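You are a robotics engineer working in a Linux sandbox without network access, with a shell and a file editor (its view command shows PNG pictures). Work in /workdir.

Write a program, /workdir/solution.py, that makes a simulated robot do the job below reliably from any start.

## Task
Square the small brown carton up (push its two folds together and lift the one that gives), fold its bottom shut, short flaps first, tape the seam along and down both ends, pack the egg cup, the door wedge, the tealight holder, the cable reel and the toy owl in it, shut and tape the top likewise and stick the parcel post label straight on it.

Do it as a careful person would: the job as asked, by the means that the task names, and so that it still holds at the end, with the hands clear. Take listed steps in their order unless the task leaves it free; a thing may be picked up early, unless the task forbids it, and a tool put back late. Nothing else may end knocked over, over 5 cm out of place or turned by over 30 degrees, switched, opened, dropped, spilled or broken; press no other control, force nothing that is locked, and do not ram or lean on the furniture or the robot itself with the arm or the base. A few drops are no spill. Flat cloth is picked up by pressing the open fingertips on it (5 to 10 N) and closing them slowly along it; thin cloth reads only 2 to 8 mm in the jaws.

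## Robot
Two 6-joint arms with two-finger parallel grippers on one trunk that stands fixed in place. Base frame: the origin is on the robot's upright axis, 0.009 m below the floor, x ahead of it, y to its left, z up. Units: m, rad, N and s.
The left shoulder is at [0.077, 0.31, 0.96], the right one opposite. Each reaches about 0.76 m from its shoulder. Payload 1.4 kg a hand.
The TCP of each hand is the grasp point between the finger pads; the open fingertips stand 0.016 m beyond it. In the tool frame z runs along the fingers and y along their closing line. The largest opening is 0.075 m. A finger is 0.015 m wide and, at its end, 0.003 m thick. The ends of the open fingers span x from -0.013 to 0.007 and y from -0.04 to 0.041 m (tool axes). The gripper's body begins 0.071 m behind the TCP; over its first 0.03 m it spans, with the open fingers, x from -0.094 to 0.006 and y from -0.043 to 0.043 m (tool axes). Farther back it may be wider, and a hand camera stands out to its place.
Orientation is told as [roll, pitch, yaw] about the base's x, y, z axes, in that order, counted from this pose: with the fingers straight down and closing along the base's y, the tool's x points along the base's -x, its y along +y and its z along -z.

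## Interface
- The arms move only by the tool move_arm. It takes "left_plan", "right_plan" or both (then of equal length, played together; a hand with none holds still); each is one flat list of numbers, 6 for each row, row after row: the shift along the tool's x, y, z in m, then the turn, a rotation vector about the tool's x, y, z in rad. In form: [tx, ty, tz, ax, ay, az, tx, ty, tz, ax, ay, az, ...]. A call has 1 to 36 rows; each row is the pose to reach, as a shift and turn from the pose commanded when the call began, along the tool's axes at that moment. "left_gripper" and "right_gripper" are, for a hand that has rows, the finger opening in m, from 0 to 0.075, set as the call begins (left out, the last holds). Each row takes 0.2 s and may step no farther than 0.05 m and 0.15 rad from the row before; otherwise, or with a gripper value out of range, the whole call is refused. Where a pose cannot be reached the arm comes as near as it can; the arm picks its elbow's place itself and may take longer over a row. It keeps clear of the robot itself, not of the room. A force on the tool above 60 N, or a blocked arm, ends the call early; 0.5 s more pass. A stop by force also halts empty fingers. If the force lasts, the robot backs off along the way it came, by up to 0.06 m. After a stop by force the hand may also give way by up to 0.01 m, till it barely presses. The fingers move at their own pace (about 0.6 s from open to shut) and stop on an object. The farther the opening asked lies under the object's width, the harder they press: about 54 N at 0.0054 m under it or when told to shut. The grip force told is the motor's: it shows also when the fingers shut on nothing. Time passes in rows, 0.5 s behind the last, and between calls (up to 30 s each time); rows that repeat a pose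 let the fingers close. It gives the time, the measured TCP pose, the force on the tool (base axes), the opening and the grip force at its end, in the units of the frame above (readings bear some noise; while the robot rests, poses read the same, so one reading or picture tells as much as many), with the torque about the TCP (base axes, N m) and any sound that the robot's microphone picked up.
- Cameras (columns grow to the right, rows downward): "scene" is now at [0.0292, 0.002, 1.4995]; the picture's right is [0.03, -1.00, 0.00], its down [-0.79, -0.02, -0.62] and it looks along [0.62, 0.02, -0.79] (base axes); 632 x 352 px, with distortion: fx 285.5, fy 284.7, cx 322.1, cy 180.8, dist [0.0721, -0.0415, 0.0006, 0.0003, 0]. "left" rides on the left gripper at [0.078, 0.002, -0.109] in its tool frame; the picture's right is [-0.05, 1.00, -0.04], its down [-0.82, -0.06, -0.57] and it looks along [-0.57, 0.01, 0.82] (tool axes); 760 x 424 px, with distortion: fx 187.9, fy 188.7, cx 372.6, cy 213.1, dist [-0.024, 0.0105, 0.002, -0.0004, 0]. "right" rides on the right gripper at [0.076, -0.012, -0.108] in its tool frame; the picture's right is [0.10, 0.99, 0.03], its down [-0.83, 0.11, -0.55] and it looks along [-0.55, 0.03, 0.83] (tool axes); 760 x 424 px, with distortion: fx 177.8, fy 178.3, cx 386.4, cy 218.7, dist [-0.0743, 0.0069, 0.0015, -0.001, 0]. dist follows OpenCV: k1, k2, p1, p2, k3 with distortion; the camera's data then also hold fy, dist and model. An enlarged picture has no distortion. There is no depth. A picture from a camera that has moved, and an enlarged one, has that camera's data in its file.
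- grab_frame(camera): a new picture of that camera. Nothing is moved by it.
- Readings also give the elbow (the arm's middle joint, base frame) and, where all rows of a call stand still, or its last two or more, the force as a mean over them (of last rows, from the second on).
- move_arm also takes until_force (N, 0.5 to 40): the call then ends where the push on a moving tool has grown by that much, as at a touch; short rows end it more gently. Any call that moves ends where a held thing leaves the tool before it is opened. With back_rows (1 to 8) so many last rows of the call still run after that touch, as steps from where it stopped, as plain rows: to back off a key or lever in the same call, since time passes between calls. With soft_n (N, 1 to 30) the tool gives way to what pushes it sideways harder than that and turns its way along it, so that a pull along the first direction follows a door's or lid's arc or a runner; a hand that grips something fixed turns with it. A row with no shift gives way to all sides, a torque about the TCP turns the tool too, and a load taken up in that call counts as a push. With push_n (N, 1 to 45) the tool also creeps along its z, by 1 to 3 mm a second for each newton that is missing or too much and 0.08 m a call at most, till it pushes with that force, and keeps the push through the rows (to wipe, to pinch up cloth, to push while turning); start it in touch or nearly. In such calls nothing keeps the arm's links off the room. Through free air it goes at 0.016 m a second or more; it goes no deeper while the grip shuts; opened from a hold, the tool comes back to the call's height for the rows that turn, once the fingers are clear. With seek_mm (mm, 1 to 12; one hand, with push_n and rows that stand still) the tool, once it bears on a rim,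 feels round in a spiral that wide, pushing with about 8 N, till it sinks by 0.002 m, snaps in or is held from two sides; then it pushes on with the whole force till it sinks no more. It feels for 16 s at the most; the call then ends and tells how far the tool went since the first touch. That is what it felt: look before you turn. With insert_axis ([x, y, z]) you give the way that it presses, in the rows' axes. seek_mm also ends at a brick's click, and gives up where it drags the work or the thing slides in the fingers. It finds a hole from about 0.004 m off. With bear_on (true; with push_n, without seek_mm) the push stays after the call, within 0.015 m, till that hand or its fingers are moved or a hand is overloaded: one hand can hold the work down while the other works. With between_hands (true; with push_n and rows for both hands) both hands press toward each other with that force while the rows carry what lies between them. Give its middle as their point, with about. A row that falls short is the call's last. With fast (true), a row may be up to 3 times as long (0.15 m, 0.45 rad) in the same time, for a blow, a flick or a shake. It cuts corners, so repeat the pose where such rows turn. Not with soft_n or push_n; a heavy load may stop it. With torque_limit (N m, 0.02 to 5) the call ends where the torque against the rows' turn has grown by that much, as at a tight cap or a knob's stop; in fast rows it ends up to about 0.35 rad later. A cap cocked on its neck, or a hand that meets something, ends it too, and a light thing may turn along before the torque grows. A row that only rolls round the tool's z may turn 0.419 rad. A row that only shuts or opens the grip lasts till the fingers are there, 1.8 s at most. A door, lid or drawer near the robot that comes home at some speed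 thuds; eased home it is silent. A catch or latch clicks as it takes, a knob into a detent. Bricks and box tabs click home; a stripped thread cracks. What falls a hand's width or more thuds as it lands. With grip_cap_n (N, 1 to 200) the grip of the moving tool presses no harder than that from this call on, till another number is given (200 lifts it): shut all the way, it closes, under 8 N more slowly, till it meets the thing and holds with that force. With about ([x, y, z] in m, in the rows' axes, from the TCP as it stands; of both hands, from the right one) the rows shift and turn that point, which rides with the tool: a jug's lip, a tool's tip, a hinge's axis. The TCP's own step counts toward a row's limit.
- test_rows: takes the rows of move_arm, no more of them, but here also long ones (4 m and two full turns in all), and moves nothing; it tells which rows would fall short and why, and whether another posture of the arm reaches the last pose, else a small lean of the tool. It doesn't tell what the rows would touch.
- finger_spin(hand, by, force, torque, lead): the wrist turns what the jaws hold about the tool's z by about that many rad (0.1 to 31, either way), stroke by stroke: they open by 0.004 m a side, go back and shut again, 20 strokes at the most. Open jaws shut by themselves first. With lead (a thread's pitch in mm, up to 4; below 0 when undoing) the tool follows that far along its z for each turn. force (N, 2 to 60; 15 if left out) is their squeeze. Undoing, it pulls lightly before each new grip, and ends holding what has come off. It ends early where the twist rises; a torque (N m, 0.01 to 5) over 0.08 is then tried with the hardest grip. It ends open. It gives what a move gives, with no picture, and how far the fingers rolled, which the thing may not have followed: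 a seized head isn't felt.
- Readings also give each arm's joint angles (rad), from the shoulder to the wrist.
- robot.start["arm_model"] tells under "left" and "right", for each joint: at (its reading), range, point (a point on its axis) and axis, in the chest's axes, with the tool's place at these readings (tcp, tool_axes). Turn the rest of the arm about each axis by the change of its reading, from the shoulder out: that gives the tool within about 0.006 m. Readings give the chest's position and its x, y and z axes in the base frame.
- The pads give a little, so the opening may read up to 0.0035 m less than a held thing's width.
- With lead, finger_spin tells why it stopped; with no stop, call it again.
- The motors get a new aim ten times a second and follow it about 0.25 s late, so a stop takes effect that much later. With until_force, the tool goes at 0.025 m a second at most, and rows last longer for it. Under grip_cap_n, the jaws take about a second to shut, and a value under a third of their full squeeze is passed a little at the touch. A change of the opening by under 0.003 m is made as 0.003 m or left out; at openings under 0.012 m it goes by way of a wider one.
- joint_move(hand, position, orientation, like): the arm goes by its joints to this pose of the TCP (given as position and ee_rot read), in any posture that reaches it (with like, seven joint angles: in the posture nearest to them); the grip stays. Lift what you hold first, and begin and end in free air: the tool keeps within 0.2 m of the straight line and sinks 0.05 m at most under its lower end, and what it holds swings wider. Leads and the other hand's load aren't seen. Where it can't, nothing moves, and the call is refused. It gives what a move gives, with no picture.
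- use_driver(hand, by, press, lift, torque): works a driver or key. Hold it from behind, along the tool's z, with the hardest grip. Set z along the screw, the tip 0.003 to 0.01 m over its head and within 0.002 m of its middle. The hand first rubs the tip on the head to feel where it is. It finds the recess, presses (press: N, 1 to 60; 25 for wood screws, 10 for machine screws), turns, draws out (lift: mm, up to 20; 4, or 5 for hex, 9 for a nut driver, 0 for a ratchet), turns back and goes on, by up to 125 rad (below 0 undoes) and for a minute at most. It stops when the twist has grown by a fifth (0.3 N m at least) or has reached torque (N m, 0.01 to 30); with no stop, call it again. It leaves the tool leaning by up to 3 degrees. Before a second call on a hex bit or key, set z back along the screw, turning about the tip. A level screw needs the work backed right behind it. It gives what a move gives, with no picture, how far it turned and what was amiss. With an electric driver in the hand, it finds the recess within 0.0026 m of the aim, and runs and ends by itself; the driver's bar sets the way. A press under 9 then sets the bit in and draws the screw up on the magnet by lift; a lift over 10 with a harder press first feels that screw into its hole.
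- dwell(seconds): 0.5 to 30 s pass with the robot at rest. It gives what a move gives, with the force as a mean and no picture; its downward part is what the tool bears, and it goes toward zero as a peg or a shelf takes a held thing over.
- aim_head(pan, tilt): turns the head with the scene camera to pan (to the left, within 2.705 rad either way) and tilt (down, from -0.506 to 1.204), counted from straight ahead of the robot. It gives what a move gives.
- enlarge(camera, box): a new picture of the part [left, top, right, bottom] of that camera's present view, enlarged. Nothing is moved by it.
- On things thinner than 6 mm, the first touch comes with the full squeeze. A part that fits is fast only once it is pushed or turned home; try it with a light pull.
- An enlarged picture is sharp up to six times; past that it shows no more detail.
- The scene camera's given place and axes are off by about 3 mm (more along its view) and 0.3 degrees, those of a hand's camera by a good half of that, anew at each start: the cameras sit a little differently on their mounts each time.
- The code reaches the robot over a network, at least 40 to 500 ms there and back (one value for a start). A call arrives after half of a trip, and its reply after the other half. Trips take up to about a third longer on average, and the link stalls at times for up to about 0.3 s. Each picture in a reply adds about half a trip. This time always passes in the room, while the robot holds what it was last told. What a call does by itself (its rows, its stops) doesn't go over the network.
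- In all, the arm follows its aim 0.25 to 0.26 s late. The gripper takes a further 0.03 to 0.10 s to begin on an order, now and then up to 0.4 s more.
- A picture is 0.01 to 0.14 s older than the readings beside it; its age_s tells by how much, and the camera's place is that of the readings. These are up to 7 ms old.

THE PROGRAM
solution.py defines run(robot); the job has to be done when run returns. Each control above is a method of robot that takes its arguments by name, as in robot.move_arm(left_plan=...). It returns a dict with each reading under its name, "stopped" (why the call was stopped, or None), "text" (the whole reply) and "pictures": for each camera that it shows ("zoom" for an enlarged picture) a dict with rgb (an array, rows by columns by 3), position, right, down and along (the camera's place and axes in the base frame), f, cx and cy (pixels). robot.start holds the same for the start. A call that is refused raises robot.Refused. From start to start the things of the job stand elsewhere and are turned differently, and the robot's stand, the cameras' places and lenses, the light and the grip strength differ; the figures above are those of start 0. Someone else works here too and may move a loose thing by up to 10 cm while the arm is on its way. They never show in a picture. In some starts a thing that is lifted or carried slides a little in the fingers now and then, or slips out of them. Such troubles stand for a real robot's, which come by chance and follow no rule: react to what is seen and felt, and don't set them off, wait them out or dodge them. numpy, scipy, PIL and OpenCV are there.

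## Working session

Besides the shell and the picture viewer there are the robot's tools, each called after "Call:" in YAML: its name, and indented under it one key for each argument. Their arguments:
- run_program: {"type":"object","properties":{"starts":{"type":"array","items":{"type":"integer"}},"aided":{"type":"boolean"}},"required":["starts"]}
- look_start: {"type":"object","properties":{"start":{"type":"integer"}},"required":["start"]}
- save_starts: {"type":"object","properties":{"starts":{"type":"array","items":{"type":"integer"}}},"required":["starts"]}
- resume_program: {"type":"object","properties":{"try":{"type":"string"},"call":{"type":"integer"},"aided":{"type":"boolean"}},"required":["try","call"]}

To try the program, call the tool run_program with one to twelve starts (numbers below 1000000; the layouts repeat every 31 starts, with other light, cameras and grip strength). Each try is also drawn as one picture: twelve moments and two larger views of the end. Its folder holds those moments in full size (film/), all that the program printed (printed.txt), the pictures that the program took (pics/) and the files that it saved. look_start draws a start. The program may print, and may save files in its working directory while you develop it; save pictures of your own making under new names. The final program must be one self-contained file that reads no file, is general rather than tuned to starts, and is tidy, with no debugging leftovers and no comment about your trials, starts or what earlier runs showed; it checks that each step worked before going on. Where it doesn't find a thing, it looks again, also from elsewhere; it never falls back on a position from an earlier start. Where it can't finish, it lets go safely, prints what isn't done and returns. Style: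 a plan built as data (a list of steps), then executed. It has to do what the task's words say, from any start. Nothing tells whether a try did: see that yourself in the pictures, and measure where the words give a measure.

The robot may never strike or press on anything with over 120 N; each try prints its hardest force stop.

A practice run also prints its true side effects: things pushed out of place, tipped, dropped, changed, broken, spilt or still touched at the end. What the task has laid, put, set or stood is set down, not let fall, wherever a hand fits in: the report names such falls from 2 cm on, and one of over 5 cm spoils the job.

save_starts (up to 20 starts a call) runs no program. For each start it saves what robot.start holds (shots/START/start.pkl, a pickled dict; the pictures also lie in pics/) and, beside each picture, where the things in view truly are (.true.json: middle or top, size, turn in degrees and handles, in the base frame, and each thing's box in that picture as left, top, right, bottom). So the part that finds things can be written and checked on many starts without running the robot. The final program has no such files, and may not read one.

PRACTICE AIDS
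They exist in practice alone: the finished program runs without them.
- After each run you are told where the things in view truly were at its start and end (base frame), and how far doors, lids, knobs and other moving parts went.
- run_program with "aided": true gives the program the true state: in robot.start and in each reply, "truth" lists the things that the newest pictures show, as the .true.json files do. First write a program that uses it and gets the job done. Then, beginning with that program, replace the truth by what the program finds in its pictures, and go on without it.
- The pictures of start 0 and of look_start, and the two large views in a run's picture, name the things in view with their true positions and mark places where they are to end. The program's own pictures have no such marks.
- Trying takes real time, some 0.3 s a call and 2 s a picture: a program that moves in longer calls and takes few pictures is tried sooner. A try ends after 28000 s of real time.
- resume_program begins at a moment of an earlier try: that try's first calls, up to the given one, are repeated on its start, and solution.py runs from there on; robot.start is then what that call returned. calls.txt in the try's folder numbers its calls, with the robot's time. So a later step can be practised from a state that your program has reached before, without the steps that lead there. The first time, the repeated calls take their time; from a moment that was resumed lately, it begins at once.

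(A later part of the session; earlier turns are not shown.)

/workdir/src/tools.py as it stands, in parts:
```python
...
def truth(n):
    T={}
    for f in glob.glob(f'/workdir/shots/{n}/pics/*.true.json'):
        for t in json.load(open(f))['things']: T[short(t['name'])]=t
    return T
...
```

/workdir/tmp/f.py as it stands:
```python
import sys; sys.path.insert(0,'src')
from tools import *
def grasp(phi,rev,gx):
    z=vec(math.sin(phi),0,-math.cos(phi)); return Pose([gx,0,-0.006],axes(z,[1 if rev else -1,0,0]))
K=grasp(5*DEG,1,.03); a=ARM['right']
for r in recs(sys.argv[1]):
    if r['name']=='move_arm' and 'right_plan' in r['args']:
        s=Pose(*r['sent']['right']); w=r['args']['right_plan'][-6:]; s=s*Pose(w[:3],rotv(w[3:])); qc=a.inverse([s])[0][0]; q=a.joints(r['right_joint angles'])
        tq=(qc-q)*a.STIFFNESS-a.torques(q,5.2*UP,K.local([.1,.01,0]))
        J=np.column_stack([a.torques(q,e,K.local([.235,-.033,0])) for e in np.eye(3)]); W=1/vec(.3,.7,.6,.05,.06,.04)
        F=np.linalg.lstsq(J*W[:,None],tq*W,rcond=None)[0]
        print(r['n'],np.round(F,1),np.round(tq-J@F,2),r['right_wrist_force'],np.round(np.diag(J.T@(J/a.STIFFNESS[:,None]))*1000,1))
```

```bash
cd /workdir && cat src/fold.py src/tape.py src/pack.py src/label.py
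```

```text
from handle import *  # LOCAL

# ---------------------------------------------------------------- folding the flaps


def wait(rig, seconds):
    for _ in range(math.ceil(seconds / 30)):
        rig.call('dwell', seconds=min(seconds, 30))


def part_way(way, place):
    k = min(int(place), len(way) - 2)
    return way[k].toward(way[k + 1], place - k)


def bend(bench, ways, leaders):
    """Plays the touches only as fast as the leading fingertips get on, keeping those on their arcs."""
    rig, last = bench.rig, len(ways['left']) - 1
    places = np.linspace(0, last, 10 * last + 1)
    arcs = {h: np.array([part_way(ways[h], place).at(TIP) for place in places]) for h in leaders}
    done, gain, offsets = 0.0, 1.0, {h: np.zeros(3) for h in ways}
    for _ in range(3 * last):
        goal, reached = min(done + 1.1, last), []
        rig.move({h: Aim(part_way(way, goal).moved(offsets[h]), np.clip(gain * part_way(way, min(done + 0.8, last)).force, -24, 24))
                  for h, way in ways.items()}, step=0.01, turn=0.09, rest=1)
        for h in leaders:
            misses = arcs[h] - rig.pose(h).at(TIP)
            k = norm(misses).argmin()
            offsets[h] = np.clip(offsets[h] + 0.8 * misses[k], -0.02, 0.02)
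            reached.append(places[k])
            state(bench, '%.1f %.1f gain %.2f %s' % (goal, places[k], gain, np.round(misses[k] * 1000)))  # DEV
        if goal == last and min(reached) > last - 0.35:
            return
        if min(reached) < goal - 0.3:
            gain = min(1.5, 1.1 * gain)
        done = min(reached)
    raise Failed('a flap does not give')


def lift_off(bench, carton):
    """Takes both hands up and away from the carton, which should now be like this, and looks at it."""
    rig = bench.rig
    rig.move({h: [eased(rig.aim[h]), rig.aim[h].moved(0.07 * UP)] for h in HANDS}, step=0.015)
    bench.expect(carton)
    park(rig)
    return bench.find_carton()


def folding(carton, side, force, along=0.0):
    """Touches that fold a flap level (the far one by its edge), those that back the opposite wall, and the scenes."""
    outward, pushes, backs, scenes = -carton.wall(side).R[:, 1], [], [], []
    for angle, share in zip(np.linspace(carton.flaps[1, side] / DEG, 90, 7), (0.15, 0.8, 1, 1, 1, 1, 1.3)):
        bent, slope = carton.folded({side: angle}), (max(angle, 42) if side == FAR else angle) * DEG
        point = bent.on_flap(side, 0, Carton.FLAP, along)[0] + 0.013 * leaning(outward, slope)
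        pushes.append(Touch(point, share * force * leaning(outward, slope - 90 * DEG), side == FAR and angle < 50))
        backs.append(Touch(*carton.on_wall(side ^ 1, 0.3 + share * force * math.cos(slope), 0.035, -along / 3)))
        scenes.append(bent.panels())
    return pushes, backs, scenes


def crease_short_flap(bench, side):
    rig, carton, hand = bench.rig, bench.carton, HANDS[side]
    pushes, backs, scenes = folding(carton, side, 4.0)
    ways = steer(rig, {hand: pushes, OTHER[hand]: backs}, scenes)
    stroke(rig, {h: way[:1] for h, way in ways.items()})
    bend(bench, ways, [hand])
    peek(bench)  # DEV
    rig.move({h: [eased(way[-1]), eased(way[-1], 0.07 if h == hand else 0.025)] for h, way in ways.items()}, step=0.015)
    bench.expect(carton.folded({side: 47}))
    bench.find_carton()


def set_short_flaps(bench, peak, seconds):
    """Card springs back, so both short flaps are bent well past level and held there."""
    rig, carton = bench.rig, bench.carton
    cartons = [carton.folded({LEFT_END: angle, RIGHT_END: angle}) for angle in np.linspace(carton.flaps[1, :2].min() / DEG, peak, 7)]
    ways = steer(rig, {hand: [Touch(*c.on_flap(side, min(4, 1 + 1.5 * k))) for k, c in enumerate(cartons)]
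                       for side, hand in enumerate(HANDS)}, [c.panels() for c in cartons])
    stroke(rig, {h: way[:1] for h, way in ways.items()})
    bend(bench, ways, HANDS)
    wait(rig, seconds)
    peek(bench, 'held')  # DEV
    rig.move({h: [eased(aim, 0.004) for aim in ways[h][:1:-1]] for h in HANDS}, step=0.012)
    lift_off(bench, carton.folded({LEFT_END: 90, RIGHT_END: 90}))


def fold_long_flaps(bench):
    """The right hand draws the far flap in and pins it while the left one folds the near flap."""
    rig, carton = bench.rig, bench.carton
    drawn, backed, before = folding(carton, FAR, 6.3, -0.03)
    pushed, backs, after = folding(carton.folded({FAR: 90}), NEAR, 5.5, -0.01)
    pinned = [Touch(drawn[-1].point, 0.5 * back.force - 22 * UP) for back in backs]
    left, right = steer(rig, {'left': backed + pushed, 'right': drawn + pinned}, before + after).values()
    stroke(rig, {'left': left[:1], 'right': right[:1]})
    bend(bench, {'left': left[:7], 'right': right[:7]}, ['right'])
    rig.move({'left': [eased(left[6], 0.025), eased(left[7], 0.025)], 'right': right[7]}, step=0.012)
    rig.true_up('left')
    peek(bench)  # DEV
    bend(bench, {'left': left[7:], 'right': right[7:]}, ['left'])
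    peek(bench)  # DEV
    wait(rig, 30)
    lift_off(bench, carton.folded({FAR: 52, NEAR: 52}))
from handle import *  # LOCAL

# ---------------------------------------------------------------- the tape gun

# The gun's axes: the origin in its handle, x toward its roller and z along its roll's axle.
ROLLER, ROLLER_RADIUS = vec(0.235, -0.033, 0), 0.0125
GUN_BALLS = np.array([[x, 0, 0, .021] for x in (-.045, -.015, .015, .05)] +
                     [[.129 + .028 * math.cos(a), .0265 + .028 * math.sin(a), 0, .033] for a in np.arange(6) * math.pi / 3] +
                     [[.19, -.015, -.005, .026], [.225, -.025, .012, .02], [.225, -.025, -.012, .02]])
CARRYING = Pose([0.03, 0, -0.006], axes(leaning(AHEAD, 10 * DEG), -AHEAD))
TAPING = Pose([0.03, 0, -0.006], axes(leaning(AHEAD, 5 * DEG), AHEAD))


def gun_boxes(gun):
    return [Box(gun * Pose([.005, 0, 0]), (.066, .013, .018)), Box(gun * Pose([.125, .0265, 0]), (.057, .053, .029)),
            Box(gun * Pose([.21, -.015, 0]), (.04, .032, .029))]


def take_gun(bench, grasp=TAPING):
    rig = bench.rig
    pose = bench.find_gun() * grasp
    rig.travel('right', pose.back(0.08), 0.06)
    rig.move({'right': pose}, step=0.015, rest=1)
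    rig.grip('right', 0, 5, grip_cap_n=200)
    if not 0.017 < rig.width('right') < 0.028:
        raise Failed('the tape gun is not in the hand')
    bench.grasp = grasp
    rig.payload['right'] = (5.2, grasp.local([0.1, 0.01, 0]))
    rig.held['right'] = np.c_[grasp.local(GUN_BALLS[:, :3]), GUN_BALLS[:, 3]]
    del rig.obstacles['gun']
    rig.move({'right': pose.moved(0.06 * UP)}, step=0.015, rest=1)


def lay_gun(bench, place):
    rig = bench.rig
    pose = place * bench.grasp
    rig.travel('right', pose.moved(0.05 * UP))
    rig.move({'right': pose}, step=0.008, rest=1)
    rig.payload['right'], rig.held['right'], bench.grasp = (0.0, np.zeros(3)), None, None
    rig.move({'right': pose}, rest=2)
    rig.grip('right', 0.06)
    rig.move({'right': pose.back(0.08)})
    bench.gun = place
    bench.find_gun()


def lay_strip(bench):
    """The left hand holds the flaps shut while the gun rolls up the right end and along the seam, past its middle."""
    rig, lid = bench.rig, bench.carton.lid()
    way = -lid.R[:, 0]
    wall = -Carton.LENGTH / 2 - Carton.BOARD - ROLLER_RADIUS

    def holding(height, force, turn, tilt):
        toward = rot(UP, turn * DEG) @ -way
        return Aim(fingertips(lid.at(-0.085, 0, height), leaning(toward, tilt * DEG), -toward), -force * UP)

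    def rolling(along, height, lean, push=0.0, press=0.0):
        axle = np.cross(UP, way)
        x = rot(axle, lean * DEG) @ -UP
        R = np.column_stack([x, np.cross(axle, x), axle])
        gun = Pose(lid.at(-along, 0, height) - R @ ROLLER, R)
        return Aim(gun * bench.grasp, push * way - press * UP, bench.grasp.local(ROLLER))

    def roll(*aims):
        rig.move({'right': list(aims)}, step=0.008, turn=0.06, rest=2)
        peek(bench, np.round(lid.local((rig.pose('right') * bench.grasp.inv()).at(ROLLER)), 4))  # DEV

    hold, _ = choose(rig, 'left', {(turn, tilt): abs(turn) / 60 + abs(tilt - 40) / 50 for turn in (0, 10, 20, 30) for tilt in (35, 45, 55, 65)},
                     lambda *o: [holding(0.075, 0, *o), holding(0, 0, *o)], 0.06, None, ('carton', 'arm'))
    rig.travel('left', holding(0.075, 0, *hold), 0.06)
    rig.move({'left': [holding(0.045, 0, *hold), holding(0.03, 10, *hold), holding(0.002, 18, *hold), holding(0.002, 24, *hold)]}
             if bench.carton.flaps[1, NEAR] < 80 * DEG else {'left': [holding(0.002, 0, *hold), holding(0.002, 22, *hold)]}, step=0.01, rest=1)
    bench.expect(bench.carton.folded(dict.fromkeys(range(4), 90)))
    rig.travel('right', rolling(wall - 0.025, -0.06, -25))
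    roll(rolling(wall, -0.06, -25), rolling(wall, -0.06, -25, 4))
    roll(rolling(wall, -0.01, -25, 4), rolling(wall + 0.003, 0.005, -25, 2), rolling(wall + 0.01, 0.02, -20), rolling(-0.104, 0.018, -10))
    roll(rolling(-0.104, ROLLER_RADIUS, 0), rolling(-0.104, ROLLER_RADIUS, 0, 0, 7), rolling(0.03, ROLLER_RADIUS, 0, 1, 7))
    roll(rolling(0.03, 0.03, -5), rolling(0.01, 0.145, -25))
    rig.move({'left': [holding(0.002, 0, *hold), holding(0.05, 0, *hold)]}, step=0.012)
from tape import *  # LOCAL

# ---------------------------------------------------------------- packing

# Where each thing goes on the carton's floor, and the tilt at which the hand fits in with it there.
SLOTS = {'egg cup': (0.005, -0.008, 0), 'door wedge': (0.053, 0.034, 30), 'tealight holder': (-0.056, -0.034, 32),
         'cable reel': (0.058, -0.032, 32), 'toy owl': (-0.04, 0.038, 22)}


def gripping(item, yaw, tilt):
    """The hand on a thing from above, tilted toward its camera's side, which faces this yaw (degrees)."""
    side = heading(yaw * DEG)
    return Pose(item.pose.p + (max(0.022, 2 * item.half[2] - 0.016) - item.half[2]) * UP, axes(leaning(-side, tilt * DEG), side))


def grip_yaws(item):
    """A long thing is taken across its width, a round one from any side."""
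    if item.half[0] > 1.5 * item.half[1]:
        return bearing(item.pose.R[:, 0]) / DEG + vec(0, 180)
    return range(0, 360, 15)


def grip_for_packing(bench, name, item):
    """The right hand's best grip on a thing, at the tilt that it is packed with, and its cost."""
    tilt = SLOTS[name][2]
    others = [box for other, box in bench.items.items() if other != name]
    (yaw,), cost = choose(bench.rig, 'right', {(yaw,): 0 for yaw in grip_yaws(item)},
                          lambda yaw: [gripping(item, yaw, tilt), gripping(item, yaw, tilt).moved(0.07 * UP)],
                          min(0.075, 2 * item.half[1] + 0.026), [others] * 2, ('table', 'order tray', 'arm', *ITEMS))
    return gripping(item, yaw, tilt), cost


def pick(bench, hand, name, pose):
    rig, item = bench.rig, bench.items[name]
    rig.travel(hand, pose.moved(0.06 * UP), min(0.075, 2 * item.half[1] + 0.026))
    rig.move({hand: pose.moved(0.035 * UP)}, step=0.015)
    rig.true_up(hand)
    rig.move({hand: pose}, step=0.012, rest=1)
    rig.grip(hand, 0, 7, grip_cap_n=14)
    log('pick', hand, name, rig.width(hand), 2 * item.half[1], rig.pose(hand).p - pose.p)  # DEV
    if abs(rig.width(hand) - 2 * item.half[1]) > 0.015:
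        raise Failed('the %s is not in the hand' % name)
    del rig.obstacles[name]
    ends = item.pose.at(np.outer((-1, 1), (item.half[0] - item.half[1], 0, 0)))
    rig.held[hand] = np.c_[pose.local(ends), np.full(2, item.half[1] + 0.003)]
    rig.move({hand: pose.moved(0.07 * UP)}, step=0.015)


def release(bench, hand):
    rig = bench.rig
    rig.grip(hand, min(0.075, rig.width(hand) + 0.012))
    rig.held[hand] = None


def pass_over(bench, name):
    """The left hand sets a thing down where the right one reaches it."""
    rig, item = bench.rig, bench.items[name]
    others = [box for other, box in bench.items.items() if other != name]
    spot = np.r_[bench.relay, bench.level + item.half[2]]

    def poses(yaw, tilt, turn):
        moved = Box(Pose(spot), item.half)
        return [gripping(item, yaw, tilt), gripping(item, yaw, tilt).moved(0.07 * UP),
                gripping(moved, turn, tilt).moved(0.06 * UP), gripping(moved, turn, tilt)]

    turns = {turn: grip_for_packing(bench, name, Box(Pose(spot, rot(UP, turn * DEG)), item.half))[1] for turn in range(120, 196, 15)}
    options = {(yaw, tilt, turn): abs(tilt - 20) / 100 + cost
               for yaw in grip_yaws(item) for tilt in range(10, 61, 10) for turn, cost in turns.items()}
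    (yaw, tilt, turn), _ = choose(rig, 'left', options, poses, min(0.075, 2 * item.half[1] + 0.026),
                                  [others] * 4, ('table', 'order tray', 'arm', *ITEMS))
    way = poses(yaw, tilt, turn)
    pick(bench, 'left', name, way[0])
    rig.travel('left', way[2])
    rig.move({'left': way[3].moved(-0.004 * UP)}, step=0.01, rest=1)
    release(bench, 'left')
    rig.move({'left': way[2]}, step=0.015)
    rig.obstacles[name] = [Box(Pose(spot, rot(UP, (turn - yaw) * DEG) @ item.pose.R), item.half)]
    park(rig, ['left'])


def way_in(bench, pose, opening):
    """Poses that lead down to this one in the carton, keeping the hand off its flaps as far as there is room."""
    rig, carton = bench.rig, bench.carton
    middles, radii = rig.balls('right', rig.arm['right'].inverse([pose])[0][0], opening)
    local, inner = carton.pose.local(middles), vec(Carton.LENGTH, Carton.WIDTH) / 2
    way = []
    for lift, margins in ((0.2, (.03, .03)), (0.16, (.03, .03)), (0.125, (.02, .03)), (0.09, (.02, .02)), (0.06, (.02, .01))):
        low = local[:, 2] - radii + min(lift, 0.16) < Carton.HEIGHT / 2 + Carton.FLAP + 0.02
        least = margins - inner - (local[low, :2] - radii[low, None]).min(0)
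        most = inner - margins - (local[low, :2] + radii[low, None]).max(0)
        shift = np.where(least < most, np.clip(0, least, most), (least + most) / 2)
        way.append(pose.moved(carton.pose.R @ np.r_[shift, lift]))
    log('way in', np.round([carton.pose.local(w.p) for w in way], 3).tolist())  # DEV
    return way + [pose.moved(0.045 * UP), pose.moved(-0.003 * UP)]


def pack(bench, name):
    rig = bench.rig
    x, y, tilt = SLOTS[name]

    pose, cost = grip_for_packing(bench, name, bench.find_item(name))
    if cost > 0.6:
        pass_over(bench, name)
        pose, cost = grip_for_packing(bench, name, bench.find_item(name))
    item, carton = bench.items[name], bench.find_carton()
    pick(bench, 'right', name, pose)
    slot = Box(Pose(np.r_[carton.pose.at(x, y, 0)[:2], bench.level + 0.008 + item.half[2]]), item.half)
    along = carton.pose.R[:, 0]
    way = way_in(bench, gripping(slot, bearing(-x * along) / DEG, tilt).turned(along, 4.5 * y), rig.width('right'))
    rig.travel('right', way[0])
    for w in way[1:]:  # DEV
        rig.move({'right': w}, step=0.012, rest=1); state(bench, np.round((rig.pose('right').p - w.p) * 1000))  # DEV
    peek(bench)  # DEV
    release(bench, 'right')
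    rig.move({'right': way[::-1]}, step=0.015)
    bench.packed.append(name)
    del bench.items[name]
    rig.look('right'); log(name, carton.pose.local(rig.T[name]['centre']), rig.T[name]['tilt'])  # DEV
    park(rig, ['right'])
from handle import *  # LOCAL

# ---------------------------------------------------------------- the label

# The label's axes: the origin in its middle, x from the end that is pinched to the other and z out of its print.
LABEL_LENGTH, LABEL_WIDTH, LABEL_BITE = 0.114, 0.076, 0.014


def label_grip(label, side, slant, pitch, slope=0):
    """The hand on the label's end, which it bends up by pitch, while the label rises by slope from its other end."""
    point = label.at(LABEL_LENGTH / 2, 0, 0) - (LABEL_LENGTH - LABEL_BITE) * leaning(label.R[:, 0], (90 - slope) * DEG)
    R = label.R @ rot(LEFT, pitch * DEG) @ rot(UP, slant * DEG)
    return fingertips(point, R[:, 0], side * R[:, 1])


def label_place(lid, end, flap):
    return lid * Pose([0, 0.033 * flap, 0], rot(UP, end * DEG))


def plan_label(bench, label, turns):
    """The hand, grip, place and turn of the carton that suit both taking the label and laying it."""
    rig, lid, plans = bench.rig, bench.carton.lid(), []
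    for hand, side, slant in itertools.product(HANDS, (1, -1), (0, -20, 20, -40, 40)):
        def taking(pitch):
            pose = label_grip(label, side, slant, pitch)
            return [pose.moved(-0.035 * label.R[:, 0]), pose, label_grip(label, side, slant, pitch, 50).moved(0.04 * UP)]

        def laying(pitch, end, flap, turn):
            place = label_place(lid.turned(UP, turn * DEG), end, flap)
            pose = label_grip(place, side, slant, pitch, 5)
            return [label_grip(place, side, slant, pitch, pitch + 15).moved(0.03 * UP), pose, pose.back(0.04)]

        take, first = choose(rig, hand, {(pitch,): pitch / 100 for pitch in (12, 20, 28, 36)}, taking, 0.036,
                             [rig.obstacles['label feeder']] * 3, ('label feeder', 'arm'))
        options = {option: option[0] / 100 + (option[2] > 0) / 10 + (option[3] != 0) / 2
                   for option in itertools.product((22, 32, 42), (0, 180), (-1, 1), turns)}
        lay, second = choose(rig, hand, options, laying, 0.015, None, ('carton', 'arm'))
        plans.append((first + second + abs(slant) / 150, hand, (side, slant), take[0], lay))
    log('label plan', min(plans))  # DEV
    return min(plans)[1:]


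def dab(rig, way, press):
    """Presses one spot after another; wiping would drag the carton along."""
    (hand, aims), = way.items()
    rows = [row for aim in aims for row in (eased(aim, 0.012), eased(aim), aim, aim, aim, eased(aim), eased(aim, 0.012))]
    rig.move({hand: rows[:-2] + [Aim(aims[-1], -press * UP)] if press else rows}, step=0.008, rest=1)


def stick_label(bench):
    rig = bench.rig
    label = bench.find_label()
    turn = plan_label(bench, label, range(-90, 90, 15))[-1][-1]
    set_carton(bench, bench.spot, bearing(bench.carton.pose.R[:, 0]) + turn * DEG, 0.025)
    hand, grip, first_pitch, (pitch, end, flap, _) = plan_label(bench, label, [0])
    place, presser = label_place(bench.carton.lid(), end, flap), OTHER[hand]

    def see(tag):  # DEV
        g=rig; lid=bench.carton.lid(); bench.view_of(lid.p,.25); t=g.T['parcel post label']; log('>>',tag,*[np.round(place.local(g.pose(h).at(0,0,.016)),3) for h in HANDS],*[np.round(g.force(h),1) for h in HANDS],np.round(place.local(t['centre']),3),t['yaw'],t['tilt'],t['foot_top_z'],g.T['carton']['centre'],g.T['carton']['yaw'])  # DEV
    pose = label_grip(label, *grip, first_pitch)
    rig.travel(hand, pose.moved(-0.035 * label.R[:, 0]), 0.036)
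    rig.true_up(hand)
    rig.move({hand: pose}, step=0.01, rest=1)
    rig.grip(hand, 0, 6, grip_cap_n=30)
    rig.move({hand: [label_grip(label, *grip, first_pitch, slope) for slope in (15, 30, 50)]}, step=0.006)
    rig.move({hand: rig.aim[hand].moved(0.04 * UP)}, step=0.006, rest=1)
    rig.held[hand] = np.c_[rig.aim[hand].local([label.at(u, v, 0.097 - u) for u in (0.045, 0.015) for v in (-0.02, 0.02)]), [0.025] * 4]
    rig.travel(hand, label_grip(place, *grip, pitch, pitch + 15).moved(0.03 * UP))
    rig.true_up(hand)
    rig.held[hand] = None
    see('hover'); checkpoint(rig, bench)  # DEV
    rig.move({hand: [label_grip(place, *grip, pitch, slope) for slope in np.linspace(pitch + 15, 4, 5)]}, step=0.006, rest=1)
    see('laid')  # DEV
    spots = [Touch(place.at(u, 0, 0), -8 * UP) for u in np.linspace(0.05, -0.05, 8)]
    aims = steer(rig, {presser: spots[:5]}, [bench.carton.panels()] * 5)[presser]
    bring(rig, {presser: eased(aims[0], 0.025)})
    dab(rig, {presser: aims}, 20)
    see('pressed'); checkpoint(rig, bench)  # DEV
    rig.grip(hand, 0.012)
    see('open')  # DEV
    for d in (0.015, 0.015, 0.02):  # DEV
        rig.move({hand: rig.aim[hand].back(d)}, step=0.004, rest=1); see('back')  # DEV
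    park(rig, [hand])
    see('parked')  # DEV
    rig.move({presser: [eased(aims[-1]), eased(aims[-1], 0.012)]}, step=0.008)
    dab(rig, {presser: [Aim(aims[-1].moved(spot.point - spots[4].point), spot.force) for spot in spots[5:]]}, 0)
    park(rig)
    see('done')  # DEV
```

```bash
cd /workdir && cat src/dev.py src/fake.py src/tools.py lg zs; ls exp old old/ctx6
```

```text
# ---- development aids (not part of the final program) ----
import pickle, json, time, glob, os
np.set_printoptions(precision=4, suppress=True, linewidth=170)
Pose.__repr__ = lambda s: '[%.4f %.4f %.4f | %.1f %.1f %.1f]' % (*s.p, *np.degrees(to_rpy(s.R)))
_LOG = open('log.txt', 'w')
_STD = ('clock', 'left_', 'right_', 'chest', 'head pan', 'left joints allow', 'right joints allow')
_call0 = Rig.call
def log(*a):
    print(*a, file=_LOG); _LOG.flush()
def _short(n): return n.replace('small brown carton ', '').replace('small brown ', '')
def _call(self, name, **k):
    if not hasattr(self, 'n'):
        self.n = 0; self.T = {_short(t['name']): dict(t, n=0) for t in self.robot.start.get('truth', [])}
    self.n += 1
    try:
        r = _call0(self, name, **k)
    except Exception as e:
        log('#%d %s REFUSED %s' % (self.n, name, e)); raise
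    extra = [l for l in r['text'].split('\n') if not l.startswith(_STD)] if name not in ('enlarge', 'grab_frame') else []
    opts = {a: (round(b, 4) if isinstance(b, float) else b) for a, b in k.items() if not a.endswith('_plan') and a not in ('position', 'orientation', 'like')}
    s = '#%d %s t=%s %s' % (self.n, name, r.get('clock'), opts or '')
    if name not in ('enlarge', 'grab_frame') and 'left_position' in r:
        for h in HANDS:
            if h + '_plan' in k or k.get('hand') == h or name == 'dwell':
                s += '\n     %s %s F%s w%.4f' % (h[0], self.pose(h), r[h + '_wrist_force'], self.width(h))
    if extra: s += '\n     !! ' + ' | '.join(extra)
    log(s)
    for t in r.get('truth', []): self.T[_short(t['name'])] = dict(t, n=self.n)
    rec = {a: b for a, b in r.items() if a != 'pictures'}
    rec['name'] = name; rec['args'] = k; rec['n'] = self.n
    rec['cams'] = {c: {a: b for a, b in p.items() if a != 'rgb'} for c, p in r.get('pictures', {}).items()}
    rec['offset'] = {h: self.offset[h].copy() for h in HANDS}
    rec['sent'] = {h: (self.sent[h].p, self.sent[h].R) for h in HANDS}
    with open('rec.pkl', 'ab') as f: pickle.dump(rec, f)
    return r
Rig.call = _call
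def truth0(robot):
    return {_short(t['name']): dict(t, n=0) for t in robot.start.get('truth', [])}
def zoom_at(g, cam, P, half, v=None):
    v = v or g.look(cam)
    c = v.project(np.asarray(P, float))
    hw = half; hh = half * v.h / v.w
    c = np.clip(c, [hw, hh], [v.w - hw, v.h - hh])
    return g.look(cam, [c[0] - hw, c[1] - hh, c[0] + hw, c[1] + hh])
def angles(g):
    return ' '.join('%s:%s%s' % (''.join(w[0] for w in n.split()), int(t['now']), '' if t['n'] >= g.n - 3 else '?') for n, t in sorted(g.T.items()) if 'now' in t)
def _plain(o):
    if isinstance(o, dict): return {k: _plain(v) for k, v in o.items()}
    if isinstance(o, (list, tuple)): return type(o)(_plain(v) for v in o)
    if type(o).__name__ in globals() and hasattr(o, '__dict__') and not isinstance(o, type):
        return {'__cls__': type(o).__name__, **{k: _plain(v) for k, v in o.__dict__.items() if k != 'robot'}}
    return o
def _live(o):
    if isinstance(o, dict):
        d = {k: _live(v) for k, v in o.items() if k != '__cls__'}
        if '__cls__' not in o: return d
        x = object.__new__(globals()[o['__cls__']]); x.__dict__.update(d); return x
    if isinstance(o, (list, tuple)): return type(o)(_live(v) for v in o)
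    return o
def checkpoint(g, state, tag=''):
    """state: anything; g is stored in it or beside it"""
    pickle.dump(_plain(state), open('ck_%d.pkl' % g.n, 'wb')); log('== CHECKPOINT', g.n, tag)
def restore(run, n):
    d = glob.glob('/workdir/runs/%s*' % run if 'start' not in run else '/workdir/runs/' + run)[0]
    k = max(k for k in (int(f.split('ck_')[1][:-4]) for f in glob.glob(d + '/ck_*')) if k <= n)
    state = _live(pickle.load(open(d + '/ck_%d.pkl' % k, 'rb'))); g = getattr(state, 'rig', state)
    with open(d + '/rec.pkl', 'rb') as f:
        while g.n < n:
            r = pickle.load(f)
            if r['n'] <= k: continue
            g.n = r['n']
            if 'left_position' in r: g.now = r
            for t in r.get('truth', []): g.T[_short(t['name'])] = dict(t, n=g.n)
            for h in HANDS:
                if h + '_plan' in r['args']:
                    w = r['args'][h + '_plan'][-6:]; g.aim[h] = Aim(g.pose(h))
                    g.sent[h] = g.reading(h) if r['stopped'] or 'out of reach' in r['text'] else Pose(*r['sent'][h]) * Pose(w[:3], rotv(w[3:]))
    return state
"""dry run of solution.py with a kinematic stand-in: python3 src/fake.py run n"""
import sys,os,runpy,pickle,glob,time
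sys.path.insert(0,'/workdir/src')
import tools
from tools import *
class Fake:
    class Refused(Exception): pass
    def __init__(s,run,n):
        rs=[r for r in recs(run) if r['n']<=n and 'left_position' in r]; s.now=dict(rs[-1]); s.now['truth']=[]; s.now['text']='clock'; s.now['stopped']=None
        s.start=dict(s.now,pictures=start(6)['pictures']); s.t=0
    def __getattr__(s,name):
        def f(**k):
            if name in('grab_frame','enlarge'): return dict(text='',pictures={'zoom' if name=='enlarge' else k['camera']:s.start['pictures'][k['camera']]})
            s.now=dict(s.now)
            if name=='move_arm':
                rig=sys._getframe(1).f_locals['self']
                for h in HANDS:
                    if h+'_plan' in k:
                        r=k[h+'_plan'][-6:]; p=rig.sent[h]*Pose(r[:3],rotv(r[3:])); q=ARM[h].inverse([p])[0][0]; d=ARM[h].side
                        s.now[h+'_position']=list(p.p); s.now[h+'_ee_rot']=list(to_rpy(p.R)); s.now[h+'_joint angles']=[d*q[0],q[1],0,q[2],q[3],math.pi/2-d*q[4],-d*q[5]]
                        s.now[h+'_gripper_width']=k.get(h+'_gripper',s.now[h+'_gripper_width']); n=len(k[h+'_plan'])/30
                s.t+=n+.7
            return s.now
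        return f
os.makedirs('/workdir/tmp/fake',exist_ok=True); os.chdir('/workdir/tmp/fake')
G=runpy.run_path('/workdir/solution.py'); g=G['run'].__globals__
g['Bench'].find_carton=lambda b,*a,**k: b.carton
def _fi(b,n): b.items[n]=b.rig.obstacles[n][0]; return b.items[n]
g['Bench'].find_item=_fi
_w=g['Rig'].width
g['Rig'].width=lambda r,h: {'take_gun':.022,'pick':.046}.get(sys._getframe(1).f_code.co_name) or _w(r,h)
r=Fake(sys.argv[1],int(sys.argv[2])); t=time.time()
try: G['run'](r)
finally: os.system("grep -v '^#[0-9]* [a-z_]* t=\\|^     [lr] \\|^>>' log.txt | cut -c1-220"); print('sim %.0f s, cpu %.0f s'%(r.t,time.time()-t))
"""offline helpers"""
import sys, json, glob, pickle, os, time
sys.path.insert(0,'/workdir/src')
from rig import *
from PIL import Image
np.set_printoptions(precision=4,suppress=True,linewidth=170)
Pose.__repr__ = lambda s: '[%.4f %.4f %.4f | %.1f %.1f %.1f]' % (*s.p, *np.degrees(to_rpy(s.R)))
ARM={h:Arm(h) for h in HANDS}
def load(f):
    f=sorted(glob.glob(f))[0] if '*' in f else f
    d=json.load(open(f[:-4]+'.json')); d['rgb']=np.array(Image.open(f).convert('RGB'))
    v=View(d); v.file=f
    return v
def ortho(v,frame,x0,x1,y0,y1,res,grid=None):
    xs=np.arange(x0,x1,res); ys=np.arange(y1,y0,-res)
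    X,Y=np.meshgrid(xs,ys)
    uv=v.project(frame.at(np.stack([X,Y,0*X],-1))).astype(np.float32)
    im=cv2.remap(v.rgb,uv[...,0],uv[...,1],cv2.INTER_CUBIC)
    if grid:
        o=im.copy()
        for x in np.arange(np.ceil(x0/grid),x1/grid):
            c=int(round((x*grid-x0)/res)); cv2.line(o,(c,0),(c,im.shape[0]),(255,255,255),1); cv2.putText(im,'%d'%round(x*grid*1000),(c+1,10),0,0.33,(255,255,0))
        for y in np.arange(np.ceil(y0/grid),y1/grid):
            c=int(round((y1-y*grid)/res)); cv2.line(o,(0,c),(im.shape[1],c),(255,255,255),1); cv2.putText(im,'%d'%round(y*grid*1000),(1,c-1),0,0.33,(255,255,0))
        im=(0.8*im+0.2*o).astype(np.uint8)
    return im
def save(im,f='/workdir/tmp/a.png'): Image.fromarray(im).save(f)
def sheet(ims,cols,f='/workdir/tmp/a.png',scale=1):
    ims=[cv2.resize(i,None,fx=scale,fy=scale,interpolation=cv2.INTER_AREA) if scale!=1 else i for i in ims]
    h=max(i.shape[0] for i in ims); w=max(i.shape[1] for i in ims)
    W=np.zeros((h*((len(ims)+cols-1)//cols),w*min(cols,len(ims)),3),np.uint8)
    for k,i in enumerate(ims): W[k//cols*h:k//cols*h+i.shape[0],k%cols*w:k%cols*w+i.shape[1]]=i if i.ndim==3 else i[...,None]
    save(W,f)
def rundir(run): return sorted(glob.glob('/workdir/runs/%s*'%run if 'start' not in run else '/workdir/runs/'+run))[0]
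def recs(run):
    out=[]
    with open(rundir(run)+'/rec.pkl','rb') as f:
        while True:
            try: out.append(pickle.load(f))
            except EOFError: return out
def short(n): return n.replace('small brown carton ', '').replace('small brown ', '')
def views(run):
    """all pictures of a run, with .n (call), .cam, .now (readings), .T (truth so far)"""
    fs=[f for f in sorted(glob.glob(rundir(run)+'/pics/*.png'),key=lambda f:int(os.path.basename(f).split('_')[0])) if not os.path.basename(f).startswith('000')]
    rs=recs(run); k=sum(r['name'] in('grab_frame','enlarge') for r in rs)
    out=[];now=None;T={}
    metas=[(f,json.load(open(f[:-4]+'.json'))) for f in fs]; i=0
    for r in rs:
        if 'left_position' in r: now=r
        for t in r.get('truth',[]): T[short(t['name'])]=dict(t,n=r['n'])
        if r['name'] in('grab_frame','enlarge'):
            c=list(r['cams'].values())[0]
            j=next((j for j in range(i,len(metas)) if abs(metas[j][1]['f']-c['f'])<.01 and abs(metas[j][1]['cx']-c['cx'])<.01 and np.allclose(metas[j][1]['position'],c['position'],atol=1e-5)),None)
            if j is None: continue
            i=j+1
            v=load(metas[j][0]); v.n=r['n']; v.cam=r['args']['camera']; v.now=now; v.T=dict(T); v.zoom=r['name']=='enlarge'
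            if v.cam in HANDS and now:
                v.mount=P(now,v.cam).inv()*v.pose; v.q=ARM[v.cam].joints(now[v.cam+'_joint angles']); v.pose=ARM[v.cam].forward(v.q+r['offset'][v.cam])*v.mount
            if now: v.arms=arms_of(now,r['offset'])
            out.append(v)
    return out
def P(r,h): return Pose(r[h+'_position'],from_rpy(r[h+'_ee_rot']))
def start(n): return pickle.load(open(f'/workdir/shots/{n}/start.pkl','rb'))
def truth(n):
    T={}
    for f in glob.glob(f'/workdir/shots/{n}/pics/*.true.json'):
        for t in json.load(open(f))['things']: T[short(t['name'])]=t
    return T
from see import *
def arms_of(now,off=None):
    b=[ARM[h].balls(ARM[h].joints(now[h+'_joint angles'])+(0 if off is None else off[h]),now[h+'_gripper_width']) for h in HANDS]
    return np.vstack([x[0] for x in b]),np.concatenate([x[1] for x in b])
def draw(v,boxes,im=None,col=(255,0,0)):
    im=v.rgb.copy() if im is None else im
    o,p,n=outline(v,boxes,0.004)
    if len(o):
      for u in v.project(on_boxes(boxes,o,p)): cv2.circle(im,(int(round(u[0])),int(round(u[1]))),0,col,-1)
    return im
#!/bin/bash
# lg [run] [width] : the log without plain calls (A=1 keeps the flap angles)
d=$(ls -d runs/${1:-}* | tail -1); echo $d; grep -v '^#[0-9]* [a-z_]* t=\|^     [lr] ' $d/log.txt | if [ -z "$A" ]; then sed -E 's/ ?\b[a-z]{2,3}:-?[0-9]+\??//g'; else cat; fi | tr -s ' ' | cut -c1-${2:-200}
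#!/usr/bin/env python3
"""zs run cols width [first last]: sheet of the run's pictures (zooms only unless ALL=1)"""
import sys,os; sys.path.insert(0,'/workdir/src')
from tools import *
os.system('rm -f tmp/a.png'); a=sys.argv; run=a[1] if a[1]!='-' else os.path.basename(sorted(glob.glob('runs/*'))[-1])
vs=[v for v in views(run) if (v.zoom or os.environ.get('ALL')) and (len(a)<5 or int(a[4])<=v.n<=int(a[5]))]
w=int(a[3]); ims=[]
for v in vs:
    im=cv2.resize(v.rgb,(w,w*v.h//v.w),interpolation=cv2.INTER_AREA); cv2.putText(im,str(v.n),(2,12),0,.45,(255,255,0)); ims.append(im)
sheet(ims,int(a[2])); print(len(ims))
exp:
base.py
e1.py
e10.py
e11.py
e12.py
e13.py
e14.py
e15.py
e16.py
e17.py
e18.py
e19.py
e2.py
e20.py
e21.py
e3.py
e4.py
e5.py
e6.py
e7.py
e8.py
e9.py
t1.py

old:
ctx4
ctx6
exp
src

old/ctx6:
bench0.py
calib.py
dev.py
fake.py
find.py
fold.py
handle.py
kin.py
label.py
pack.py
rig.py
see.py
tape.py
tools.py
touch.py
```

```bash
cd /workdir && for f in e13 e14 e15 e16 e17 e18 e19 e20 e21; do echo "--- $f"; cat exp/$f.py; done; cat old/ctx6/bench0.py
```

```text
--- e13
def run(robot):
    g=again(robot,'037',213); C=g.C; K=g.K
    d=LEFT; v=AHEAD; M=vec(.363,-.212,.9235)
    def R(s,z,al,F=(0,0),t=0): return Aim(gun_at(M+s*d+z*UP+t*v,d,al*DEG)*K,F[0]*d+F[1]*UP,K.local(ROLLER))
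    g.travel('left',view_pose(g,'left',M,M+0.25*d+0.16*v+0.2*UP)); lv=g.look('left')
    def show(tag,c=0,pic=1):
        p=(g.pose('right')*K.inv()).at(ROLLER)-M
        if pic: peek(g,M+c*d,0.3); zoom_at(g,'left',M,90,lv)
        log('>>',tag,np.round([p@d,p@v,p[2]],4),np.round(g.force('right'),1))
    go=lambda *p,**k: g.move({'right':list(p)},step=0.012,turn=0.08,rest=2)
    def strip(s0,s1,t,F): go(R(s0,0.04,0,t=t)); go(R(s0,0.0125,0,t=t),R(s0,0.0125,0,(0,-F),t)); go(R(s1,0.0125,0,(1,-F),t)); show(('strip',t,F),pic=0)
    go(R(0.1,0.06,0))
    strip(-0.08,-0.03,0.012,6)
    for z in (0.03,0.05,0.07,0.09,0.11,0.14): go(R(-0.03,z,0,t=0.012)); show(('up',z),pic=z in(0.07,0.14))
    strip(-0.08,-0.03,-0.04,6)
    for al in (-30,-45,-60): go(R(-0.03,0.0125,al,(0,-5),-0.04)); show(('tilt',al),pic=al==-60)
    go(R(-0.03,0.04,-50,t=-0.04)); show('lift'); go(R(-0.03,0.14,-20,t=-0.04)); show('lift',pic=0)
    strip(0.0,0.03,0.03,1.5); go(R(0.06,0.0125,0,(1,-2.5),.03)); show(2.5,pic=0); go(R(0.09,0.0125,0,(1,-3.5),.03)); show(3.5,pic=0)
    go(R(0.09,0.14,-10,t=0.03)); go(R(-0.16,0.14,-10)); show('end')
--- e14
def run(robot):
    g=restore('037',213); g.robot=robot
    b=Bench(); b.rig=g; b.level=g.zt; b.grasp=g.K; b.gun=g.G2; b.spot=vec(.38,-.19); b.items={}; b.packed=[]
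    b.expect(Carton(Pose([.363,-.212,g.zt+.1262],rot(UP,-91*DEG)),90*DEG,[[0]*4,[math.pi/2]*4]))
    g.obstacles['order tray']=[tbox(g.T['order tray'])]; b.find_item('egg cup')
    park(g,['left']); lay_gun(b,g.G2); b.find_carton(); half_turn(b); checkpoint(g,b,'turned')
    take_gun(b); lay_strip(b); park(g,['left']); lay_gun(b,g.G2); b.find_carton(); checkpoint(g,b,'taped')
    roll_over(b,vec(.39,-.24)); checkpoint(g,b,'lying'); roll_over(b,vec(.39,-.29)); checkpoint(g,b,'over')
--- e15
def run(robot):
    b=again(robot,'039',269); g=b.rig
    lay_over(b,vec(.44,-.27)); checkpoint(g,b,'lying')
    if robot.start['truth'] and 10<g.T['carton']['tilt']<170: return
    stand_up(b,vec(.38,-.32)); checkpoint(g,b,'over')
    if robot.start['truth'] and not .79<g.T['carton']['centre'][2]<.81: return
    park(g); b.relay=vec(.42,-.10)
    for n in ITEMS: pack(b,n); checkpoint(g,b,n)
--- e16
def run(robot):
    b=again(robot,'044',460); g=b.rig; real=bool(robot.start['truth'])
    set_carton(b,b.spot,-90*DEG)
    crease_short_flap(b,0); crease_short_flap(b,1); set_short_flaps(b,138,90); checkpoint(g,b,'short')
    fold_long_flaps(b); checkpoint(g,b,'long')
    if real and min(g.T[n+' top flap']['now'] for n in ('front','back'))<40: return
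    take_gun(b); lay_strip(b); park(g,['left']); lay_gun(b,g.G2); b.find_carton(); checkpoint(g,b,'one')
    half_turn(b)
    take_gun(b); lay_strip(b); park(g,['left']); lay_gun(b,g.G2); b.find_carton(); checkpoint(g,b,'two')
--- e17
def run(robot):
    b=again(robot,'045',491); g=b.rig; real=bool(robot.start['truth'])
    fold_long_flaps(b); checkpoint(g,b,'long')
    if real and min(g.T[n+' top flap']['now'] for n in ('front','back'))<40: return
    take_gun(b); lay_strip(b); park(g,['left']); lay_gun(b,g.G2); b.find_carton(); checkpoint(g,b,'one')
    half_turn(b)
    take_gun(b); lay_strip(b); park(g,['left']); lay_gun(b,g.G2); b.find_carton(); checkpoint(g,b,'two')
--- e18
def view_pose(g,hand,target,eye,other=None):
    arm=g.arm[hand]; Q=np.random.default_rng(1).uniform([-1.4,-.5,.6,-1.4,-1.4,-1.9],[1.4,1.5,2.8,1.4,1.4,1.9],(60000,6))
    p,R=arm.chain(Q)[:2]; c=p+R@vec(.078,0,-.109); f=R@unit(vec(-.15,0,1))
    cost=norm(c-eye)/0.1+3*(1-(unit(target-c)*f).sum(1))*3
    i=np.argsort(cost)[:300]; r=g.room(hand,Q[i]); i=i[r>0.04][0]; return arm.forward(Q[i])
def run(robot):
    b=again(robot,'049',589); g=b.rig; L=b.find_label(); log(L,list(g.obstacles))
    def see(tag):
        b.view_of(g.pose('right').at(0,0,.04),.2); zoom_at(g,'left',g.pose('right').at(0,0,.04),130); t=g.T['parcel post label']; log('>>',tag,g.pose('right').at(0,0,.016),g.width('right'),np.round(g.force('right'),1),t['centre'],t['yaw'],t['tilt'],t['size'],t['foot_top_z'])
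    o,c=choose(g,'right',{(p,s):p/100 for p in (15,20,25,30,35) for s in (1,-1)},lambda *o:[label_grip(L,*o).moved(-.04*L.R[:,0]),label_grip(L,*o)],0.036,None,('label feeder',))
    P=label_grip(L,*o)
    g.travel('left',view_pose(g,'left',L.at(-.05,0,.03),L.at(-.08,.27,.06)))
    g.travel('right',P.moved(-.04*L.R[:,0]),0.036); g.true_up('right'); see('before')
    g.move({'right':P},step=0.01,rest=1); see('at')
    g.grip('right',0,6,grip_cap_n=30); see('shut'); checkpoint(g,b,'pinched')
    for dx,dz in ((.003,.02),(.012,.05),(.025,.08),(.04,.11),(.04,.15),(-.08,.15)):
        g.move({'right':P.moved(dx*L.R[:,0]+dz*UP)},step=0.006,rest=1); see((dx,dz))
    checkpoint(g,b,'peeled')
--- e19
def run(robot):
    b=again(robot,'050',628); g=b.rig; park(g,['left']); lid=b.carton.lid()
    def see(tag):
        b.view_of(lid.p,.25); t=g.T['parcel post label']; log('>>',tag,*[np.round(lid.local(g.pose(h).at(0,0,.016)),3) for h in HANDS],*[np.round(g.force(h),1) for h in HANDS],np.round(lid.local(t['centre']),3),t['yaw'],t['tilt'],t['foot_top_z'],g.T['carton']['centre'],g.T['carton']['yaw'])
    G=lid*Pose([0,-.033,0],rot(UP,math.pi)); x=G.R[:,0]; E=G.at(.057,0,0)
    def held(a,p,s): return fingertips(E-.099*leaning(x,(90-a)*DEG),leaning(x,(90-p)*DEG),s*G.R[:,1])
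    (s,),c=choose(g,'right',{(1,):0,(-1,):0},lambda s:[held(40,25,s).moved(.03*UP),held(3,20,s),held(3,20,s).moved(-.04*x)],0,None,('carton',))
    g.held['right']=np.array([[u,0,w,.025] for u in (-.02,.02) for w in (.03,.065,.1)])
    g.travel('right',held(40,25,s).moved(.04*UP)); g.true_up('right'); see('hover'); g.held['right']=None
    g.move({'right':held(40,25,s).moved(.012*UP)},step=.008,rest=1); g.true_up('right'); see('near'); checkpoint(g,b,'near')
    for a,p in ((40,25),(28,22),(15,20),(5,20)):
        g.move({'right':held(a,p,s)},step=.006,rest=1); see(a)
    T=[Touch(G.at(u,0,0),-8*UP) for u in (.047,.015,-.012)]
    W=steer(g,{'left':T},[b.carton.panels()]*3)['left']
    stroke(g,{'left':W[:1]}); see('press'); g.move({'left':W[1:]},step=.008,rest=1); see('wiped'); checkpoint(g,b,'half')
    g.grip('right',0.014); see('open'); g.move({'right':held(5,20,s).moved(-.04*x)},step=.005,rest=1); see('out'); g.look('right')
    park(g,['right']); g.move({'left':Aim(W[-1].moved(-.04*x),W[-1].force)},step=.008,rest=1); see('end')
    g.move({'left':[eased(g.aim['left']),eased(g.aim['left'],.04)]}); park(g); see('done'); checkpoint(g,b,'done')
--- e20
def run(robot):
    b=again(robot,'049',589); stick_label(b); checkpoint(b.rig,b,'done')
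--- e21
def run(robot):
    g=Rig(robot)
    for h in HANDS: g.jump(h,PARK[h])
    g.call('aim_head',pan=-0.3,tilt=1.0); v=g.look('scene'); g.wide=v
    b=Bench(); b.rig=g
    c=g.T['carton']; b.view_of(vec(*c['centre'])+0.075*heading(c['yaw']*DEG),.42)
    b.view_of(np.mean([g.T[n]['centre'] for n in ITEMS],0),.3)
    b.view_of(g.T['parcel post label']['centre'],.2)
    b.view_of(g.T['blue tape gun']['centre'] if 'blue tape gun' in g.T else vec(.55,-.53,.77),.3)
    b.view_of(vec(.5,-.15,.74),.75)
    log(list(g.T))
    g.call('aim_head',pan=2.6,tilt=-.5)
from touch import *  # LOCAL
# stand-in for the perception, from the truth (development only)
ITEMS = ('egg cup', 'door wedge', 'tealight holder', 'cable reel', 'toy owl')
def tbox(t,extra=0): return Box(Pose(vec(*t['centre'])+[0,0,extra/2],rot(UP,t['yaw']*DEG)),vec(*t['size'])/2+[0,0,extra/2])
class Bench:
    def view_of(self, P, half=0.42):
        g=self.rig; v=zoom_at(g,'scene',P,g.wide.K[0,0]*half,g.wide); v.pose=v.pose.moved(getattr(g,'bias',0)); return v
    def expect(self, carton):
        self.carton = carton.renamed(); self.rig.obstacles['carton'] = carton.panels()
    def find_carton(self):
        C=self.carton; g=self.rig; v=self.view_of(C.pose.p)
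        def make(x): return Carton(Pose(C.pose.p+vec(x[0],x[1],0),rotv([x[4],x[5],x[2]])@C.pose.R),C.corner+x[3],C.flaps+x[6:].reshape(2,4)).resting(self.level)
        x,s=fit_outline([v],self.level,lambda x:make(x).panels(),np.r_[.02,.02,.15,.15,.01,.01,np.where(np.abs(C.flaps.ravel()-math.pi/2)<.1,.001,.1)],(0.07,0.04,0.02,0.01,0.005))
        self.expect(make(x)); c=self.carton
        log('carton',c.pose.p,'yaw %.1f corner %.1f'%(bearing(c.pose.R[:,0])/DEG,c.corner/DEG),np.round(c.flaps/DEG).ravel(),'%.2f'%s,'off',np.round(x[:2]*1000),'%.1f |'%(x[2]/DEG),g.T['carton']['yaw'],angles(g))
        return c
    def find_gun(self):
        self.rig.obstacles['gun']=gun_boxes(self.gun); return self.gun
    def find_item(self, name):
        self.view_of(vec(.47,0,self.level),.35); g=self.rig
        for n in ITEMS:
            if n not in self.packed: self.items[n]=tbox(g.T[n]); g.obstacles[n]=[self.items[n]]
        return self.items[name]
    def find_label(self):
        t=self.rig.T['parcel post label']; self.label=Pose(t['centre'],rot(UP,(t['yaw']+90)*DEG)); return self.label
def state(b,tag=''):
    g=b.rig; c=g.T['carton']; log('>>',tag,angles(g),c['centre'],c['yaw'],c['tilt'],*[np.round(g.force(h),1) for h in HANDS])
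def peek(b,tag='',half=0.42): b.view_of(b.carton.pose.p,half); state(b,tag)
def again(robot,run,n):
    b=restore(run,n); b.rig.robot=robot; b.rig.berth=.025; return b
```

View /workdir/start0/pics/000_scene.png

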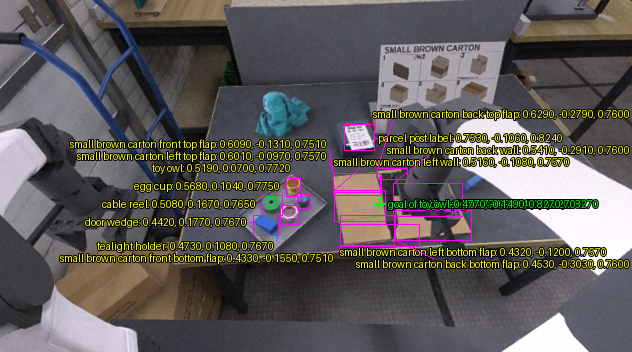

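```bash
cd /workdir && du -sh runs; df -h . | tail -1; python3 - <<'E'
import sys; sys.path.insert(0,'src')
from tools import *
for n in range(31):
    T=truth(n)
    print(n,*['%s %s t%s'%(k[:4],np.round(np.array(T[k]['size'])*1000).astype(int).tolist(),T[k].get('tilt')) for k in ('egg cup','door wedge','tealight holder','cable reel','toy owl') if k in T and (T[k].get('tilt',0)>3 or n<2)], (T['blue tape gun']['centre'],T['blue tape gun']['yaw']) if 'blue tape gun' in T else '')
E
./lg 052 170 | tail -22; ls runs/052_start6/ runs/052_start6/film
```

```text
642M	runs
/dev/vda        252G  2.2G   79G   3% /
0 egg  [45, 45, 45] t0 door [74, 31, 30] t0 teal [55, 55, 30] t0 cabl [56, 56, 25] t0 toy  [38, 38, 38] t0 
1 egg  [47, 47, 44] t0 door [85, 36, 34] t0 teal [57, 57, 32] t0 cabl [52, 52, 25] t0 toy  [42, 42, 42] t0 
2 
3 
4 
5 
6 
7 
8 
9 
10 
11 
12 
13 
14 
15 
16 
17 
18 
19 
20 
21 
22 
23 
24 
25 
26 
27 
28 
29 
30 
choose right (20,) 3.55 [2.8 2. 0.6]
choose right (22, 0, -1, 0) 1300.22 [1000. 1000. 1000.]
choose right (36,) 0.78 [0.4 0. 0. ]
choose right (42, 0, -1, 0) 1200.44 [1000. 0.2 1000. ]
choose right (12,) 1300.12 [1000. 1000. 1000.]
choose right (22, 0, -1, 0) 1300.22 [1000. 1000. 1000.]
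choose right (36,) 1.24 [0.8 0. 0. ]
choose right (32, 0, 1, 0) 0.42 [0. 0. 0.]
label plan (np.float64(0.7076918898290926), 'left', (-1, -20), 28, (22, 0, -1, 0))
>> hover [-0.024 -0.001 0.084] [ 0.451 0.027 -0.026] [-0.6 -1. 0. ] [0.2 0.8 2.3] [0.014 0.004 0.054] 179.0 38 [0.872, 0.936] [0.451, -0.193, 0.797] -92.0
== CHECKPOINT 598 
>> laid [-0.04 0.001 0.015] [ 0.451 0.027 -0.026] [0.4 0.4 0.4] [0.2 0.8 2.3] [0.007 0.005 0.009] 179.0 3 [0.85, 0.868] [0.451, -0.193, 0.797] -92.0
steer 0.0 r 0,0,0,0,0
>> pressed [-0.04 0.003 0.012] [-0.006 0.005 -0.001] [0.1 0.7 1.3] [ -0.4 0.3 -19.7] [0.007 0.006 0.008] 178.0 1 [0.85, 0.867] [0.451, -0.193, 0.797] -92.0
== CHECKPOINT 605 
>> open [-0.04 0.003 0.014] [-0.006 0.005 -0.001] [0.2 0.6 1. ] [ -0.3 0.3 -19.5] [0.006 0.005 0.005] 178.0 0 [0.849, 0.862] [0.451, -0.193, 0.797] -92.0
>> back [-0.052 0.005 0.014] [-0.006 0.005 -0.001] [0.6 0.7 0.6] [ -0.3 0.3 -19.5] [0.006 0.005 0.004] 178.0 0 [0.849, 0.858] [0.451, -0.193, 0.797] -92.0
>> back [-0.064 0.007 0.015] [-0.006 0.005 -0.001] [0.7 1.7 0.3] [ -0.4 0.3 -19.4] [0.006 0.005 0.002] 178.0 0 [0.849, 0.856] [0.451, -0.193, 0.797] -92.0
>> back [-0.086 0.014 0.015] [-0.006 0.005 -0.001] [-0.3 1.6 -0.1] [ -0.4 0.3 -19.4] [0.006 0.005 0.002] 178.0 0 [0.849, 0.855] [0.451, -0.193, 0.797] -92.0
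>> parked [-0.699 -0.268 0.134] [-0.006 0.005 -0.001] [-0.7 -0.1 -1.6] [ -0.4 0.3 -19.4] [0.006 0.005 0.002] 178.0 0 [0.849, 0.855] [0.451, -0.193, 0.797] -92.0
>> done [-0.699 -0.268 0.134] [ 0.342 -0.223 0.132] [-0.7 -0.1 -1.5] [-0.4 0. 1.4] [ 0.005 0.005 -0. ] 178.0 0 [0.849, 0.851] [0.451, -0.193, 0.797] -92.0
== CHECKPOINT 620 done
runs/052_start6/:
calls.txt
ck_598.pkl
ck_605.pkl
ck_620.pkl
film
film.png
log.txt
pics
printed.txt
rec.pkl
solution.py

runs/052_start6/film:
00_1790s.png
01_1790s.png
02_1790s.png
03_1790s.png
04_1790s.png
05_1790s.png
06_1879s.png
07_1879s.png
08_1879s.png
09_1879s.png
10_1879s.png
11_1879s.png
```

```bash
cd /workdir && ./zs 052 4 380
```

```text
9
```

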